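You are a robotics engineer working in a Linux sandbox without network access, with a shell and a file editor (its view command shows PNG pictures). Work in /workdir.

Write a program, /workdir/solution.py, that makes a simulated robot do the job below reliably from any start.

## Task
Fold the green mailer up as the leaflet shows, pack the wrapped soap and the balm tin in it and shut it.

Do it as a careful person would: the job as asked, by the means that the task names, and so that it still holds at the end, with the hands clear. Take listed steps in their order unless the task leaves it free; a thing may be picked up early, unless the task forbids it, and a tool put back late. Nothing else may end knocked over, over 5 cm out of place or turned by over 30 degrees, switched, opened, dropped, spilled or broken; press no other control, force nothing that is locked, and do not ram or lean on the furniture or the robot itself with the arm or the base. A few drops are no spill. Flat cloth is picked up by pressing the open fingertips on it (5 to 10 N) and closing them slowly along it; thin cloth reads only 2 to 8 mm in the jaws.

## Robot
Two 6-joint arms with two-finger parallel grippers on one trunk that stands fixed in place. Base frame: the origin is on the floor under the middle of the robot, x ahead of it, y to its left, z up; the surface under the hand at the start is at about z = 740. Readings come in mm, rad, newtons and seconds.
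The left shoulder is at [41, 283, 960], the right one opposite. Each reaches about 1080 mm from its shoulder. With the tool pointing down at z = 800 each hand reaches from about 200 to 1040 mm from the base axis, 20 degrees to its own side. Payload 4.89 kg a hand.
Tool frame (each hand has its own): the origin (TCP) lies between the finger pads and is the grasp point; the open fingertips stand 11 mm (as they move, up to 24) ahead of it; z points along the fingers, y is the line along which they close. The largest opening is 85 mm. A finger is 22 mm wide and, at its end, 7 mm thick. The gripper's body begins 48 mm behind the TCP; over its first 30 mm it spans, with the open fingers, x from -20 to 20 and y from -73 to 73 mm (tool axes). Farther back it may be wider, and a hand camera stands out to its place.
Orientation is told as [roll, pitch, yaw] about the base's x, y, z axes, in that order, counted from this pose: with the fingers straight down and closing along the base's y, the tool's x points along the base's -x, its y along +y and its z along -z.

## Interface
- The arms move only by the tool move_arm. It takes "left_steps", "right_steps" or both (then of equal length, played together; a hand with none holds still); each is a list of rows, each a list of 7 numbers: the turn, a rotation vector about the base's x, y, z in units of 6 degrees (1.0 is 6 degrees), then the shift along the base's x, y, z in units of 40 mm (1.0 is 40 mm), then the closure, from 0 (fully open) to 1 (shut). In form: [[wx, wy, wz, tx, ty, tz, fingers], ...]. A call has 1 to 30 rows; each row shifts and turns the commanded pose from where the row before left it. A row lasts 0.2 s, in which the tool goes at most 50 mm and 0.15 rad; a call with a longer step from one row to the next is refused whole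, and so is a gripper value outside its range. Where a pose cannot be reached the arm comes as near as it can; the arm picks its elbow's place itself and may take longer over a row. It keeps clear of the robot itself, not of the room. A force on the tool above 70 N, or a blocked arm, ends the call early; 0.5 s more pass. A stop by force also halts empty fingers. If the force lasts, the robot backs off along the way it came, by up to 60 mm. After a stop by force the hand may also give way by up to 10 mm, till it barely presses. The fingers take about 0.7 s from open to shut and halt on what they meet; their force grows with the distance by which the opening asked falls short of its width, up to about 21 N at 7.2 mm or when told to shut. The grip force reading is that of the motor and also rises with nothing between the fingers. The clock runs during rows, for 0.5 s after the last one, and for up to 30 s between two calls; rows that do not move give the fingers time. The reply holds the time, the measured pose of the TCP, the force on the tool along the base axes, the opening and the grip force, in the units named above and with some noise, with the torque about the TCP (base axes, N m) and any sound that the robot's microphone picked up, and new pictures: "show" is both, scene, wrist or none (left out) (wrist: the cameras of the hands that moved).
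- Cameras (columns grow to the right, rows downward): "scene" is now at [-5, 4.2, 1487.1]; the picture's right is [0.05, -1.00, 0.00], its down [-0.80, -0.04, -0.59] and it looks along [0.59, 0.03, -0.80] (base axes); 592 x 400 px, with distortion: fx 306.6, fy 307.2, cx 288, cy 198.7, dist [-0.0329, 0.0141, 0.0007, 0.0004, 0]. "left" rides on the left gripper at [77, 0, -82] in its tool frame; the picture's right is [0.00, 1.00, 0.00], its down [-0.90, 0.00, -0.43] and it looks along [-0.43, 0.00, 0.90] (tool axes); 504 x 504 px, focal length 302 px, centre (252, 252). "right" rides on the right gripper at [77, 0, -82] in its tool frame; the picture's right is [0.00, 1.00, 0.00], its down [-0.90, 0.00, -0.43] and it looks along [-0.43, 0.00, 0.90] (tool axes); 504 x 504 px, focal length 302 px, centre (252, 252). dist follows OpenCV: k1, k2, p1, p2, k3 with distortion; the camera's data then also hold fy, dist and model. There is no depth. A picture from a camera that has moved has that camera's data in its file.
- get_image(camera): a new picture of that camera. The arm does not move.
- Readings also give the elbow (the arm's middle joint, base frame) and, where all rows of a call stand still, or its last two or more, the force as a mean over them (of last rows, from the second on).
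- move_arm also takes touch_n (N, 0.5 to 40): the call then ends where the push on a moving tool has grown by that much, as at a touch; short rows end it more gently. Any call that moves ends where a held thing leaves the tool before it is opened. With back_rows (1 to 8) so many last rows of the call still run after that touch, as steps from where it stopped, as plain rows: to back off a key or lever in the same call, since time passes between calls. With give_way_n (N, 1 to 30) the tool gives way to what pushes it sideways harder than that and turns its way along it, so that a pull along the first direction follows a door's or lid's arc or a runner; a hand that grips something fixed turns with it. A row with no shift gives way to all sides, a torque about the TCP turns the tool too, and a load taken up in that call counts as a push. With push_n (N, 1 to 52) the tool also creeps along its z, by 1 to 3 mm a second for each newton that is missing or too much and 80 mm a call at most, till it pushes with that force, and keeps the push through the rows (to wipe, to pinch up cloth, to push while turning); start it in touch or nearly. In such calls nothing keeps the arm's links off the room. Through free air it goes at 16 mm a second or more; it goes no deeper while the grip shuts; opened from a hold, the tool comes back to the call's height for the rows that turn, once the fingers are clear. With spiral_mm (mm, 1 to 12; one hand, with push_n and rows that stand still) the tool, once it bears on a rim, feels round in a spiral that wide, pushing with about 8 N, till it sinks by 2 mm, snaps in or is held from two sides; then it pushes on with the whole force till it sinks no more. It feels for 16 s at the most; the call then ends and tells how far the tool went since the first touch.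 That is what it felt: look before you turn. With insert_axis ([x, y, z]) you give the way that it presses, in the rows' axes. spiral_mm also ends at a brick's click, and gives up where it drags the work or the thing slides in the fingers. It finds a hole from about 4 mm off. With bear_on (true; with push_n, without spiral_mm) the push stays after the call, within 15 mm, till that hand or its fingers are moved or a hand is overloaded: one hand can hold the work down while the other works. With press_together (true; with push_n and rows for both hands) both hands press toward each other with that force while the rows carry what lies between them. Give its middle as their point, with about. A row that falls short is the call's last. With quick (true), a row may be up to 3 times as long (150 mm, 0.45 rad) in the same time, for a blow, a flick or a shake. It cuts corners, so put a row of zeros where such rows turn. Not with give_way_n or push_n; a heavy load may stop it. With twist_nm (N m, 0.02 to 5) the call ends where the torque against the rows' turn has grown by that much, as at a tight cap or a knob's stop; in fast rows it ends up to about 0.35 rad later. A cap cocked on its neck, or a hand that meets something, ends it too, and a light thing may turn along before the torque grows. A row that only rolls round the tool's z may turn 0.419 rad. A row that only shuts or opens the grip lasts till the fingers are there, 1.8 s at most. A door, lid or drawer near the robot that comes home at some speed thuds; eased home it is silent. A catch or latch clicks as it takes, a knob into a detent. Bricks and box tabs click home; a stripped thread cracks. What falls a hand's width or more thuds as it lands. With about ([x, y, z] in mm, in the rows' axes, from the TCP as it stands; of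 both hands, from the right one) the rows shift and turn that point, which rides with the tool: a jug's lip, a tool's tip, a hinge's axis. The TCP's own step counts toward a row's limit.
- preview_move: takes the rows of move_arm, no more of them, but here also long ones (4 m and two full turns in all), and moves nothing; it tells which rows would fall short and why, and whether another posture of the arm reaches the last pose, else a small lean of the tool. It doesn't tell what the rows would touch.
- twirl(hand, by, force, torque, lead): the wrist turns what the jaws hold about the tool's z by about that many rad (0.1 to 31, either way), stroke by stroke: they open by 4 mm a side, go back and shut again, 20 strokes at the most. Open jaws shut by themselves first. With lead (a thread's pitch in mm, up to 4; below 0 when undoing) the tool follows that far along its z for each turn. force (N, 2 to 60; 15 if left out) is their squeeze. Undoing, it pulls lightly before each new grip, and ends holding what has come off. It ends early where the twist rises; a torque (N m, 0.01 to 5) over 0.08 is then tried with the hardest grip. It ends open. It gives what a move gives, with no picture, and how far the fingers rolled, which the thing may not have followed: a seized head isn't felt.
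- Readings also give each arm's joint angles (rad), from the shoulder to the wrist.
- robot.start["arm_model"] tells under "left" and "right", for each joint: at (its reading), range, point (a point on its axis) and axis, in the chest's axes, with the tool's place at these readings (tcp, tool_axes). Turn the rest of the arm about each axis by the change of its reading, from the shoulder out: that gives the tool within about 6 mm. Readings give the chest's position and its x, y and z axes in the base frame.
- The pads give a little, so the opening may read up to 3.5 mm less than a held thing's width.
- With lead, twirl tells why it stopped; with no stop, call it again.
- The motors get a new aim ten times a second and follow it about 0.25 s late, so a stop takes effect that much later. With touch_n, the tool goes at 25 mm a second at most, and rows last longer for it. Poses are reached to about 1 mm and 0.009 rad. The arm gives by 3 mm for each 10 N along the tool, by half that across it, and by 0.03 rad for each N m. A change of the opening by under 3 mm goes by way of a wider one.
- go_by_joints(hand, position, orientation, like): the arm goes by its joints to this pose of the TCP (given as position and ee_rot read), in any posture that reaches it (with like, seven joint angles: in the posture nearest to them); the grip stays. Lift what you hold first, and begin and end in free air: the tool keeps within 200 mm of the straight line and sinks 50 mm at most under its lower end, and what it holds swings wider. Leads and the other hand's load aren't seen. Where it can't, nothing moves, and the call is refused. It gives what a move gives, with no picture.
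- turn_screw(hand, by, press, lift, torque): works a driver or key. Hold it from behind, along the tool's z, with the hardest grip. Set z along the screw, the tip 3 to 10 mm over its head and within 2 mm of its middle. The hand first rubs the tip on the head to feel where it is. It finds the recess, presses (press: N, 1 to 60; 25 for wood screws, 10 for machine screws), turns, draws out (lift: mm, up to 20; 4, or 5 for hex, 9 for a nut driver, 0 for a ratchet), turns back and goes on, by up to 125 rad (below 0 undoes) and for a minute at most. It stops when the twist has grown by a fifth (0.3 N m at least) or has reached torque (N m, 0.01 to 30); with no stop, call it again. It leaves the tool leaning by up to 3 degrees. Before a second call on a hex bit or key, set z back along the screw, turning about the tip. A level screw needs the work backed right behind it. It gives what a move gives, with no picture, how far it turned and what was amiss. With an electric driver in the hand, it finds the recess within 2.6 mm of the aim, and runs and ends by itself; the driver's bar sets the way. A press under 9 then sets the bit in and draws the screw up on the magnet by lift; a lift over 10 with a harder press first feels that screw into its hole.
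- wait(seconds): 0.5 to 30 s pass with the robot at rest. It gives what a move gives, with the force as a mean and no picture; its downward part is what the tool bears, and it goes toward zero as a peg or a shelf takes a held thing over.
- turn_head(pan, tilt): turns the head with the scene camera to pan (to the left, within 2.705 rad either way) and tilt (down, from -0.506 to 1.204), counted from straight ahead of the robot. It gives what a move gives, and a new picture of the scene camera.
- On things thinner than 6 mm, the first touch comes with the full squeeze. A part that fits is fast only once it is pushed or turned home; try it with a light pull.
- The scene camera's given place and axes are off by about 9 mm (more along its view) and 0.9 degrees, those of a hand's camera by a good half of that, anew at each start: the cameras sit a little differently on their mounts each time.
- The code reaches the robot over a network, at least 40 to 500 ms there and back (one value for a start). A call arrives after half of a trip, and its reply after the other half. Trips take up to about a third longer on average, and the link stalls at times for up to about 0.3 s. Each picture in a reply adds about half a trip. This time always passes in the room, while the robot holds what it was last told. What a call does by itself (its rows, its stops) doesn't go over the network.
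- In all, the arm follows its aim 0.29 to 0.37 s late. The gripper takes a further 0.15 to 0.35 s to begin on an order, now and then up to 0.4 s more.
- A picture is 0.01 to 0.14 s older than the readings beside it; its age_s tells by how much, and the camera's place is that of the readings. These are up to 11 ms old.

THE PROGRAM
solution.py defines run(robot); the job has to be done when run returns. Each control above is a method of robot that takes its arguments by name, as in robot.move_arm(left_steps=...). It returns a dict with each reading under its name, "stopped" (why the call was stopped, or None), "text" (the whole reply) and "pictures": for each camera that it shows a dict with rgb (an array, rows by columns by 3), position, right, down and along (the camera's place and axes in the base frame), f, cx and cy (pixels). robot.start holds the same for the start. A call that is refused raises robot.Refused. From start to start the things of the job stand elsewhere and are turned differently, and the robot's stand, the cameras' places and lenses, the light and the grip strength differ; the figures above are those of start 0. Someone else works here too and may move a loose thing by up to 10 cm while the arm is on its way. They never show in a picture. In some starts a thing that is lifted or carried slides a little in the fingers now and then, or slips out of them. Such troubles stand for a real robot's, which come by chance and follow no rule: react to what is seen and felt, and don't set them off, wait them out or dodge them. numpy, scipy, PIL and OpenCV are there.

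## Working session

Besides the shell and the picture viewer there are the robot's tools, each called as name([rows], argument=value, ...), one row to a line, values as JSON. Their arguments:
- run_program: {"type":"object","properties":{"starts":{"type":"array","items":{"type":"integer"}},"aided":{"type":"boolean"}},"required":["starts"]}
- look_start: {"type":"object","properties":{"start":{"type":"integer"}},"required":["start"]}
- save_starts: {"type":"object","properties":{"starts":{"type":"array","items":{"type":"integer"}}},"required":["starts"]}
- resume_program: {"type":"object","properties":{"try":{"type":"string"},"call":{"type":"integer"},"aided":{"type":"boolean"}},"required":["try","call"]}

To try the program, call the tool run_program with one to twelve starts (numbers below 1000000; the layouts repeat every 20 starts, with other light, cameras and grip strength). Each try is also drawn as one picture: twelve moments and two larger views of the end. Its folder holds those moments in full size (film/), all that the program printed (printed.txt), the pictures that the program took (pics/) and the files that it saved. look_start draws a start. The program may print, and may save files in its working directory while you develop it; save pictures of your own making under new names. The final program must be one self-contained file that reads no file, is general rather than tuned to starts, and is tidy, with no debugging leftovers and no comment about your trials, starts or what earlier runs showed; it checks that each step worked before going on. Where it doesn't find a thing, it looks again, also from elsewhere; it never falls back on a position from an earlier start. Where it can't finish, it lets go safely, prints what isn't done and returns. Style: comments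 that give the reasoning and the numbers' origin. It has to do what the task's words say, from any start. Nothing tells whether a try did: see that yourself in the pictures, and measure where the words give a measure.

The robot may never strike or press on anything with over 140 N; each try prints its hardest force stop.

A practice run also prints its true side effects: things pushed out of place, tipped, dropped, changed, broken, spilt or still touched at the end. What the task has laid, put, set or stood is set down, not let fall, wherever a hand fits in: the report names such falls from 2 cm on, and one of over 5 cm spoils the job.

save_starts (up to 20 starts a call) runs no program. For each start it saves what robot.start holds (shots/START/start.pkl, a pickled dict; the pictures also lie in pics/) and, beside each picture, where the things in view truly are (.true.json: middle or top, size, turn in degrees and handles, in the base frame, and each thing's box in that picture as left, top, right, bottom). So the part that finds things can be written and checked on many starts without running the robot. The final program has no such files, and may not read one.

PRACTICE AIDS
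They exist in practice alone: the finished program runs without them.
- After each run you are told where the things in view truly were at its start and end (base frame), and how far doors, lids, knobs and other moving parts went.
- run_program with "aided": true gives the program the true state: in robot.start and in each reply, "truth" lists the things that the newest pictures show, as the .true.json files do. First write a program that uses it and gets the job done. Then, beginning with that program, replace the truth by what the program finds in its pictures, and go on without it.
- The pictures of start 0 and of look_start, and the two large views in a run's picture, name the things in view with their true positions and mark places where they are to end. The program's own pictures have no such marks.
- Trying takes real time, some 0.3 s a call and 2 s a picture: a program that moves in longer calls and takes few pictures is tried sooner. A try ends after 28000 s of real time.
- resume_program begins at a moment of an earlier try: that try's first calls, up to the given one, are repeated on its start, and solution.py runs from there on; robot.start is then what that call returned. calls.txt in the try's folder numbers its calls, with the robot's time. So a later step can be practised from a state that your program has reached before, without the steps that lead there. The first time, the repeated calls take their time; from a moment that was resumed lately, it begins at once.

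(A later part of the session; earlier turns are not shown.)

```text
truly, at the start (base frame, mm): green mailer middle [616.0, -50.0, 741.0], turned 74.0 degrees; wrapped soap middle [428.0, 369.0, 750.0], turned 40.0 degrees; green mailer inside top [612.0, -49.0, 742.0], turned 74.0 degrees; balm tin middle [525.0, -326.0, 749.0], turned 74.0 degrees; green mailer left front ear middle [668.0, -182.0, 741.0], turned to -0.0 degrees (shut 90.0, open 0.0); green mailer left inner wall middle [564.0, -233.0, 741.0], turned to 0.0 degrees (shut 90.0, open 0.0); green mailer left wall top middle [573.0, -201.0, 741.0], turned to 0.0 degrees (shut 90.0, open 0.0); green mailer left outer wall middle [582.0, -168.0, 741.0], turned to -0.0 degrees (shut 90.0, open 0.0); green mailer right lid wing middle [477.0, 101.0, 741.0], turned to 0.0 degrees (shut 90.0, open 0.0); green mailer right back ear middle [565.0, 83.0, 741.0], turned to 0.0 degrees (shut 90.0, open 0.0); green mailer right inner wall middle [669.0, 134.0, 741.0], turned to 0.0 degrees (shut 90.0, open 0.0); green mailer front wall middle [701.0, -74.0, 741.0], turned to 0.0 degrees (shut 90.0, open 0.0); green mailer right wall top middle [660.0, 101.0, 741.0], turned to 0.0 degrees (shut 90.0, open 0.0); green mailer left back ear middle [502.0, -135.0, 741.0], turned to 0.0 degrees (shut 90.0, open 0.0); green mailer right outer wall middle [650.0, 69.0, 741.0], turned to -0.0 degrees (shut 90.0, open 0.0); green mailer lid middle [448.0, -1.0, 741.0], turned to -0.0 degrees (shut 90.0, open 0.0)
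truly, at the end (base frame, mm): green mailer middle [533.0, -128.0, 741.0], turned -89.0 degrees; wrapped soap middle [536.0, -107.0, 752.0], turned 1.0 degrees; balm tin middle [558.0, -171.0, 751.0], turned 76.0 degrees; green mailer right wall top middle [535.0, -217.0, 805.0], turned to 86.2 degrees (shut 90.0, open 0.0); green mailer right outer wall middle [535.0, -219.0, 773.0], turned to 89.6 degrees (shut 90.0, open 0.0); green mailer right lid wing middle [537.0, -207.0, 780.0], turned to 98.3 degrees (shut 90.0, open 0.0); green mailer right back ear middle [567.0, -216.0, 772.0], turned to 89.5 degrees (shut 90.0, open 0.0); green mailer right inner wall middle [535.0, -214.0, 774.0], turned to 93.1 degrees (shut 90.0, open 0.0); green mailer right front ear middle [502.0, -217.0, 773.0], turned to 89.5 degrees (shut 90.0, open 0.0); green mailer lid middle [536.0, -128.0, 804.0], turned to 92.9 degrees (shut 90.0, open 0.0); leaflet middle [871.0, 409.0, 873.0], turned -79.0 degrees; green mailer back wall middle [590.0, -127.0, 773.0], turned to 87.8 degrees (shut 90.0, open 0.0); green mailer tuck flap middle [480.0, -129.0, 775.0], turned to 86.3 degrees (shut 90.0, open 0.0); green mailer front wall middle [475.0, -129.0, 773.0], turned to 87.1 degrees (shut 90.0, open 0.0); green mailer left wall top middle [531.0, -39.0, 805.0], turned to 86.1 degrees (shut 90.0, open 0.0)
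truly, parts that move: green mailer left front ear turns from 90 (shut) to 0 (open) degrees: -0 at the start, -31.3 to 164.5 on the way, 89.5 at the end; green mailer left inner wall turns from 90 (shut) to 0 (open) degrees: 0 at the start, -0.1 to 129.6 on the way, 93.3 at the end; green mailer left wall top turns from 90 (shut) to 0 (open) degrees: 0 at the start, -0.1 to 88.3 on the way, 86.1 at the end; green mailer left outer wall turns from 90 (shut) to 0 (open) degrees: -0 at the start, -0.1 to 90.5 on the way, 89.6 at the end; green mailer right lid wing turns from 90 (shut) to 0 (open) degrees: 0 at the start, 0 to 171.9 on the way, 98.3 at the end; green mailer right back ear turns from 90 (shut) to 0 (open) degrees: 0 at the start, -43 to 163.6 on the way, 89.5 at the end; green mailer right inner wall turns from 90 (shut) to 0 (open) degrees: 0 at the start, 0 to 127.1 on the way, 93.1 at the end; green mailer front wall turns from 90 (shut) to 0 (open) degrees: 0 at the start, 0 to 154.7 on the way, 87.1 at the end
The mailer is folded, packed and shut.

start 2021: the program ran to its end; ended at 780 s after 345 calls; force stops 1, the hardest at 70 N; side effects: none; picture: runs/046_start2021/film.png
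truly, at the start (base frame, mm): green mailer middle [446.0, -177.0, 741.0], turned 35.0 degrees; wrapped soap middle [516.0, 253.0, 750.0], turned -177.0 degrees; green mailer inside top [444.0, -174.0, 742.0], turned 35.0 degrees; balm tin middle [519.0, -487.0, 749.0], turned -77.0 degrees; green mailer right lid wing middle [432.0, 28.0, 741.0], turned to 0.0 degrees (shut 90.0, open 0.0); green mailer right back ear middle [489.0, -42.0, 741.0], turned to 0.0 degrees (shut 90.0, open 0.0); green mailer left front ear middle [403.0, -313.0, 741.0], turned to -0.0 degrees (shut 90.0, open 0.0); green mailer front wall middle [496.0, -249.0, 741.0], turned to 0.0 degrees (shut 90.0, open 0.0); green mailer right inner wall middle [602.0, -68.0, 741.0], turned to 0.0 degrees (shut 90.0, open 0.0); green mailer right wall top middle [575.0, -87.0, 741.0], turned to 0.0 degrees (shut 90.0, open 0.0); green mailer right outer wall middle [547.0, -107.0, 741.0], turned to -0.0 degrees (shut 90.0, open 0.0); leaflet middle [839.0, 250.0, 873.0], turned -85.0 degrees; green mailer right front ear middle [588.0, -183.0, 741.0], turned to -0.0 degrees (shut 90.0, open 0.0); green mailer lid middle [346.0, -34.0, 741.0], turned to -0.0 degrees (shut 90.0, open 0.0); green mailer left outer wall middle [345.0, -248.0, 741.0], turned to -0.0 degrees (shut 90.0, open 0.0); green mailer back wall middle [395.0, -105.0, 741.0], turned to -0.0 degrees (shut 90.0, open 0.0)
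truly, at the end (base frame, mm): green mailer middle [530.0, -169.0, 741.0], turned -92.0 degrees; wrapped soap middle [531.0, -149.0, 752.0], turned 178.0 degrees; balm tin middle [553.0, -213.0, 751.0], turned -75.0 degrees; green mailer right wall top middle [526.0, -258.0, 805.0], turned to 84.7 degrees (shut 90.0, open 0.0); green mailer right lid wing middle [529.0, -248.0, 781.0], turned to 98.7 degrees (shut 90.0, open 0.0); green mailer right back ear middle [558.0, -259.0, 772.0], turned to 89.5 degrees (shut 90.0, open 0.0); green mailer right outer wall middle [526.0, -260.0, 773.0], turned to 89.6 degrees (shut 90.0, open 0.0); green mailer right inner wall middle [526.0, -255.0, 774.0], turned to 94.6 degrees (shut 90.0, open 0.0); green mailer right front ear middle [493.0, -256.0, 773.0], turned to 89.5 degrees (shut 90.0, open 0.0); green mailer lid middle [533.0, -169.0, 804.0], turned to 92.1 degrees (shut 90.0, open 0.0); leaflet middle [839.0, 250.0, 873.0], turned -85.0 degrees; green mailer back wall middle [587.0, -171.0, 773.0], turned to 88.5 degrees (shut 90.0, open 0.0); green mailer tuck flap middle [477.0, -167.0, 775.0], turned to 87.1 degrees (shut 90.0, open 0.0); green mailer front wall middle [472.0, -167.0, 773.0], turned to 86.5 degrees (shut 90.0, open 0.0); green mailer left wall top middle [533.0, -80.0, 805.0], turned to 90.2 degrees (shut 90.0, open 0.0); green mailer left lid wing middle [535.0, -90.0, 781.0], turned to 98.9 degrees (shut 90.0, open 0.0)
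truly, parts that move: green mailer right lid wing turns from 90 (shut) to 0 (open) degrees: 0 at the start, 0 to 172 on the way, 98.7 at the end; green mailer right back ear turns from 90 (shut) to 0 (open) degrees: 0 at the start, -42.7 to 164.3 on the way, 89.5 at the end; green mailer left front ear turns from 90 (shut) to 0 (open) degrees: -0 at the start, -27.8 to 164.3 on the way, 89.5 at the end; green mailer front wall turns from 90 (shut) to 0 (open) degrees: 0 at the start, 0 to 153.5 on the way, 86.5 at the end; green mailer right inner wall turns from 90 (shut) to 0 (open) degrees: 0 at the start, 0 to 129.9 on the way, 94.6 at the end; green mailer right wall top turns from 90 (shut) to 0 (open) degrees: 0 at the start, 0 to 88.2 on the way, 84.7 at the end; green mailer right outer wall turns from 90 (shut) to 0 (open) degrees: -0 at the start, -0 to 90.5 on the way, 89.6 at the end; green mailer right front ear turns from 90 (shut) to 0 (open) degrees: -0 at the start, -27.8 to 165.6 on the way, 89.5 at the end
The mailer is folded, packed and shut.

start 2022: the program ran to its end; ended at 812 s after 349 calls; force stops 1, the hardest at 70 N; side effects: none; picture: runs/046_start2022/film.png
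truly, at the start (base frame, mm): green mailer middle [620.0, 14.0, 741.0], turned 142.0 degrees; wrapped soap middle [702.0, 352.0, 750.0], turned -64.0 degrees; green mailer inside top [618.0, 11.0, 742.0], turned 142.0 degrees; balm tin middle [821.0, -192.0, 749.0], turned 92.0 degrees; green mailer right front ear middle [585.0, 152.0, 741.0], turned to -0.0 degrees (shut 90.0, open 0.0); green mailer right inner wall middle [470.0, 133.0, 741.0], turned to 0.0 degrees (shut 90.0, open 0.0); green mailer right wall top middle [497.0, 112.0, 741.0], turned to 0.0 degrees (shut 90.0, open 0.0); green mailer lid middle [512.0, -123.0, 741.0], turned to -0.0 degrees (shut 90.0, open 0.0); green mailer left lid wing middle [595.0, -190.0, 741.0], turned to 0.0 degrees (shut 90.0, open 0.0); green mailer right outer wall middle [524.0, 91.0, 741.0], turned to -0.0 degrees (shut 90.0, open 0.0); green mailer tuck flap middle [460.0, -188.0, 741.0], turned to -0.0 degrees (shut 90.0, open 0.0); green mailer back wall middle [566.0, -55.0, 741.0], turned to -0.0 degrees (shut 90.0, open 0.0); green mailer left back ear middle [656.0, -124.0, 741.0], turned to 0.0 degrees (shut 90.0, open 0.0); green mailer right lid wing middle [428.0, -57.0, 741.0], turned to 0.0 degrees (shut 90.0, open 0.0); green mailer front wall middle [675.0, 83.0, 741.0], turned to 0.0 degrees (shut 90.0, open 0.0); green mailer right back ear middle [478.0, 17.0, 741.0], turned to 0.0 degrees (shut 90.0, open 0.0)
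truly, at the end (base frame, mm): green mailer middle [568.0, -132.0, 741.0], turned -88.0 degrees; wrapped soap middle [571.0, -112.0, 752.0], turned 2.0 degrees; balm tin middle [593.0, -177.0, 751.0], turned 91.0 degrees; green mailer right wall top middle [570.0, -221.0, 805.0], turned to 92.6 degrees (shut 90.0, open 0.0); green mailer right outer wall middle [570.0, -223.0, 773.0], turned to 89.6 degrees (shut 90.0, open 0.0); green mailer right lid wing middle [572.0, -211.0, 781.0], turned to 98.6 degrees (shut 90.0, open 0.0); green mailer right front ear middle [537.0, -221.0, 773.0], turned to 89.5 degrees (shut 90.0, open 0.0); green mailer right inner wall middle [570.0, -218.0, 773.0], turned to 86.8 degrees (shut 90.0, open 0.0); green mailer lid middle [570.0, -132.0, 805.0], turned to 91.8 degrees (shut 90.0, open 0.0); green mailer tuck flap middle [515.0, -133.0, 775.0], turned to 87.5 degrees (shut 90.0, open 0.0); green mailer front wall middle [510.0, -134.0, 773.0], turned to 86.8 degrees (shut 90.0, open 0.0); green mailer back wall middle [625.0, -131.0, 773.0], turned to 88.7 degrees (shut 90.0, open 0.0); leaflet middle [920.0, 290.0, 873.0], turned -77.0 degrees; green mailer left wall top middle [566.0, -43.0, 805.0], turned to 89.7 degrees (shut 90.0, open 0.0)
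truly, parts that move: green mailer right front ear turns from 90 (shut) to 0 (open) degrees: -0 at the start, -28.8 to 166.2 on the way, 89.5 at the end; green mailer right inner wall turns from 90 (shut) to 0 (open) degrees: 0 at the start, 0 to 129.1 on the way, 86.8 at the end; green mailer right wall top turns from 90 (shut) to 0 (open) degrees: 0 at the start, 0 to 95.8 on the way, 92.6 at the end; green mailer lid turns from 90 (shut) to 0 (open) degrees: -0 at the start, -5.4 to 91.8 on the way, 91.8 at the end; green mailer left lid wing turns from 90 (shut) to 0 (open) degrees: 0 at the start, 0 to 172 on the way, 98.8 at the end; green mailer right outer wall turns from 90 (shut) to 0 (open) degrees: -0 at the start, -0 to 90.4 on the way, 89.6 at the end; green mailer tuck flap turns from 90 (shut) to 0 (open) degrees: -0 at the start, -0 to 107.2 on the way, 87.5 at the end; green mailer back wall turns from 90 (shut) to 0 (open) degrees: -0 at the start, -0.2 to 157.1 on the way, 88.7 at the end
The mailer is folded, packed and shut.

start 2023: the program ran to its end; ended at 658 s after 348 calls; force stops 0; side effects: none; picture: runs/046_start2023/film.png
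truly, at the start (base frame, mm): green mailer middle [631.0, -169.0, 741.0], turned -35.0 degrees; wrapped soap middle [486.0, 57.0, 750.0], turned 161.0 degrees; green mailer inside top [633.0, -166.0, 742.0], turned -35.0 degrees; balm tin middle [626.0, -440.0, 749.0], turned 42.0 degrees; green mailer left lid wing middle [645.0, 36.0, 741.0], turned to 0.0 degrees (shut 90.0, open 0.0); green mailer left back ear middle [588.0, -34.0, 741.0], turned to 0.0 degrees (shut 90.0, open 0.0); green mailer lid middle [731.0, -26.0, 741.0], turned to -0.0 degrees (shut 90.0, open 0.0); green mailer tuck flap middle [779.0, 42.0, 741.0], turned to -0.0 degrees (shut 90.0, open 0.0); green mailer back wall middle [681.0, -97.0, 741.0], turned to -0.0 degrees (shut 90.0, open 0.0); green mailer left outer wall middle [530.0, -99.0, 741.0], turned to -0.0 degrees (shut 90.0, open 0.0); green mailer left wall top middle [502.0, -79.0, 741.0], turned to 0.0 degrees (shut 90.0, open 0.0); green mailer left inner wall middle [474.0, -60.0, 741.0], turned to 0.0 degrees (shut 90.0, open 0.0); green mailer right lid wing middle [819.0, -86.0, 741.0], turned to 0.0 degrees (shut 90.0, open 0.0); green mailer right back ear middle [773.0, -164.0, 741.0], turned to 0.0 degrees (shut 90.0, open 0.0); green mailer left front ear middle [489.0, -175.0, 741.0], turned to -0.0 degrees (shut 90.0, open 0.0); green mailer front wall middle [581.0, -241.0, 741.0], turned to 0.0 degrees (shut 90.0, open 0.0)
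truly, at the end (base frame, mm): green mailer middle [570.0, -128.0, 741.0], turned -88.0 degrees; wrapped soap middle [573.0, -108.0, 752.0], turned -179.0 degrees; balm tin middle [596.0, -170.0, 751.0], turned 47.0 degrees; green mailer right wall top middle [573.0, -216.0, 805.0], turned to 93.6 degrees (shut 90.0, open 0.0); green mailer right outer wall middle [573.0, -219.0, 773.0], turned to 89.6 degrees (shut 90.0, open 0.0); green mailer right lid wing middle [575.0, -207.0, 781.0], turned to 96.6 degrees (shut 90.0, open 0.0); green mailer right front ear middle [539.0, -217.0, 773.0], turned to 89.5 degrees (shut 90.0, open 0.0); green mailer right inner wall middle [573.0, -214.0, 773.0], turned to 85.7 degrees (shut 90.0, open 0.0); green mailer right back ear middle [605.0, -215.0, 772.0], turned to 89.5 degrees (shut 90.0, open 0.0); green mailer lid middle [573.0, -128.0, 805.0], turned to 92.5 degrees (shut 90.0, open 0.0); green mailer tuck flap middle [517.0, -129.0, 775.0], turned to 86.6 degrees (shut 90.0, open 0.0); green mailer front wall middle [512.0, -129.0, 773.0], turned to 86.2 degrees (shut 90.0, open 0.0); green mailer back wall middle [627.0, -126.0, 773.0], turned to 87.9 degrees (shut 90.0, open 0.0); green mailer left wall top middle [567.0, -39.0, 805.0], turned to 93.5 degrees (shut 90.0, open 0.0)
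truly, parts that move: green mailer left lid wing turns from 90 (shut) to 0 (open) degrees: 0 at the start, 0 to 168.7 on the way, 95.5 at the end; green mailer left back ear turns from 90 (shut) to 0 (open) degrees: 0 at the start, -36.9 to 161.6 on the way, 89.5 at the end; green mailer lid turns from 90 (shut) to 0 (open) degrees: -0 at the start, -4 to 92.5 on the way, 92.5 at the end; green mailer tuck flap turns from 90 (shut) to 0 (open) degrees: -0 at the start, -0 to 104.4 on the way, 86.6 at the end; green mailer back wall turns from 90 (shut) to 0 (open) degrees: -0 at the start, -0 to 155.9 on the way, 87.9 at the end; green mailer left outer wall turns from 90 (shut) to 0 (open) degrees: -0 at the start, -1.2 to 90.5 on the way, 89.6 at the end; green mailer left wall top turns from 90 (shut) to 0 (open) degrees: 0 at the start, -0.2 to 95.5 on the way, 93.5 at the end; green mailer left inner wall turns from 90 (shut) to 0 (open) degrees: 0 at the start, 0 to 129 on the way, 85.9 at the end
The mailer is folded, packed and shut.
```

```bash
cd /workdir && cmp solution.py dev/final_046.py && echo same && python3 -m py_compile solution.py && wc -l solution.py && ls runs | grep '^046' && ls runs/046_start2021
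```

```text
same
1298 solution.py
046_start2012
046_start2013
046_start2014
046_start2015
046_start2016
046_start2017
046_start2018
046_start2019
046_start2020
046_start2021
046_start2022
046_start2023
calls.txt
film
film.png
pics
printed.txt
solution.py
```

View /workdir/runs/046_start2021/film.png

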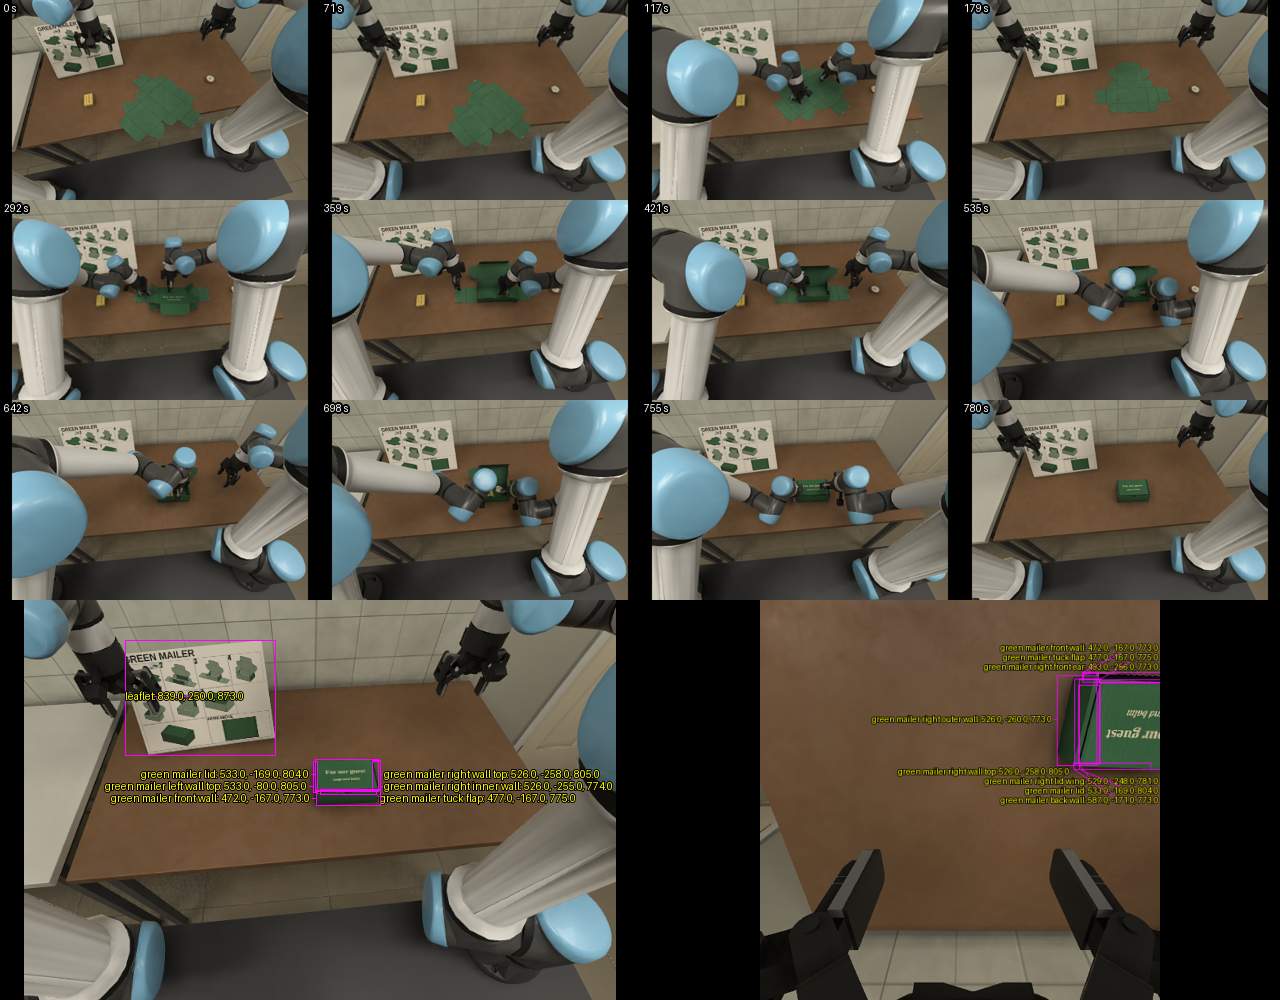

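```bash
cd /workdir/runs && for d in 046_*; do echo "== $d: $(cmp -s $d/solution.py ../solution.py && echo same-program) $(wc -l < $d/calls.txt) calls"; cat $d/printed.txt | head -20; done; echo; head -5 046_start2021/calls.txt | cut -c1-300
```

```text
== 046_start2012: same-program 333 calls
The mailer is folded, packed and shut.
== 046_start2013: same-program 337 calls
The mailer is folded, packed and shut.
== 046_start2014: same-program 339 calls
The mailer is folded, packed and shut.
== 046_start2015: same-program 325 calls
The mailer is folded, packed and shut.
== 046_start2016: same-program 333 calls
The mailer is folded, packed and shut.
== 046_start2017: same-program 323 calls
The mailer is folded, packed and shut.
== 046_start2018: same-program 361 calls
The mailer is folded, packed and shut.
== 046_start2019: same-program 316 calls
The mailer is folded, packed and shut.
== 046_start2020: same-program 356 calls
The mailer is folded, packed and shut.
== 046_start2021: same-program 345 calls
The mailer is folded, packed and shut.
== 046_start2022: same-program 349 calls
The mailer is folded, packed and shut.
== 046_start2023: same-program 348 calls
The mailer is folded, packed and shut.

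1 2.5 s move_arm
2 3.9 s turn_head
3 4.4 s get_image
4 8.7 s move_arm
5 9.0 s get_image
```

```bash
cd /workdir/runs && for d in 046_*; do echo "== $d"; grep -n -i -E "force|slip|left the|thud|blocked" $d/calls.txt | cut -c1-260 | head -8; done; grep -n "print(" ../solution.py
```

```text
== 046_start2012
== 046_start2013
== 046_start2014
== 046_start2015
== 046_start2016
== 046_start2017
== 046_start2018
== 046_start2019
== 046_start2020
== 046_start2021
== 046_start2022
== 046_start2023
1296:            print(f'Stopped, as {why}.  Not done: ' + ', '.join(name for name, _ in steps[done:]) + '.')
1298:    print('The mailer is folded, packed and shut.')
```

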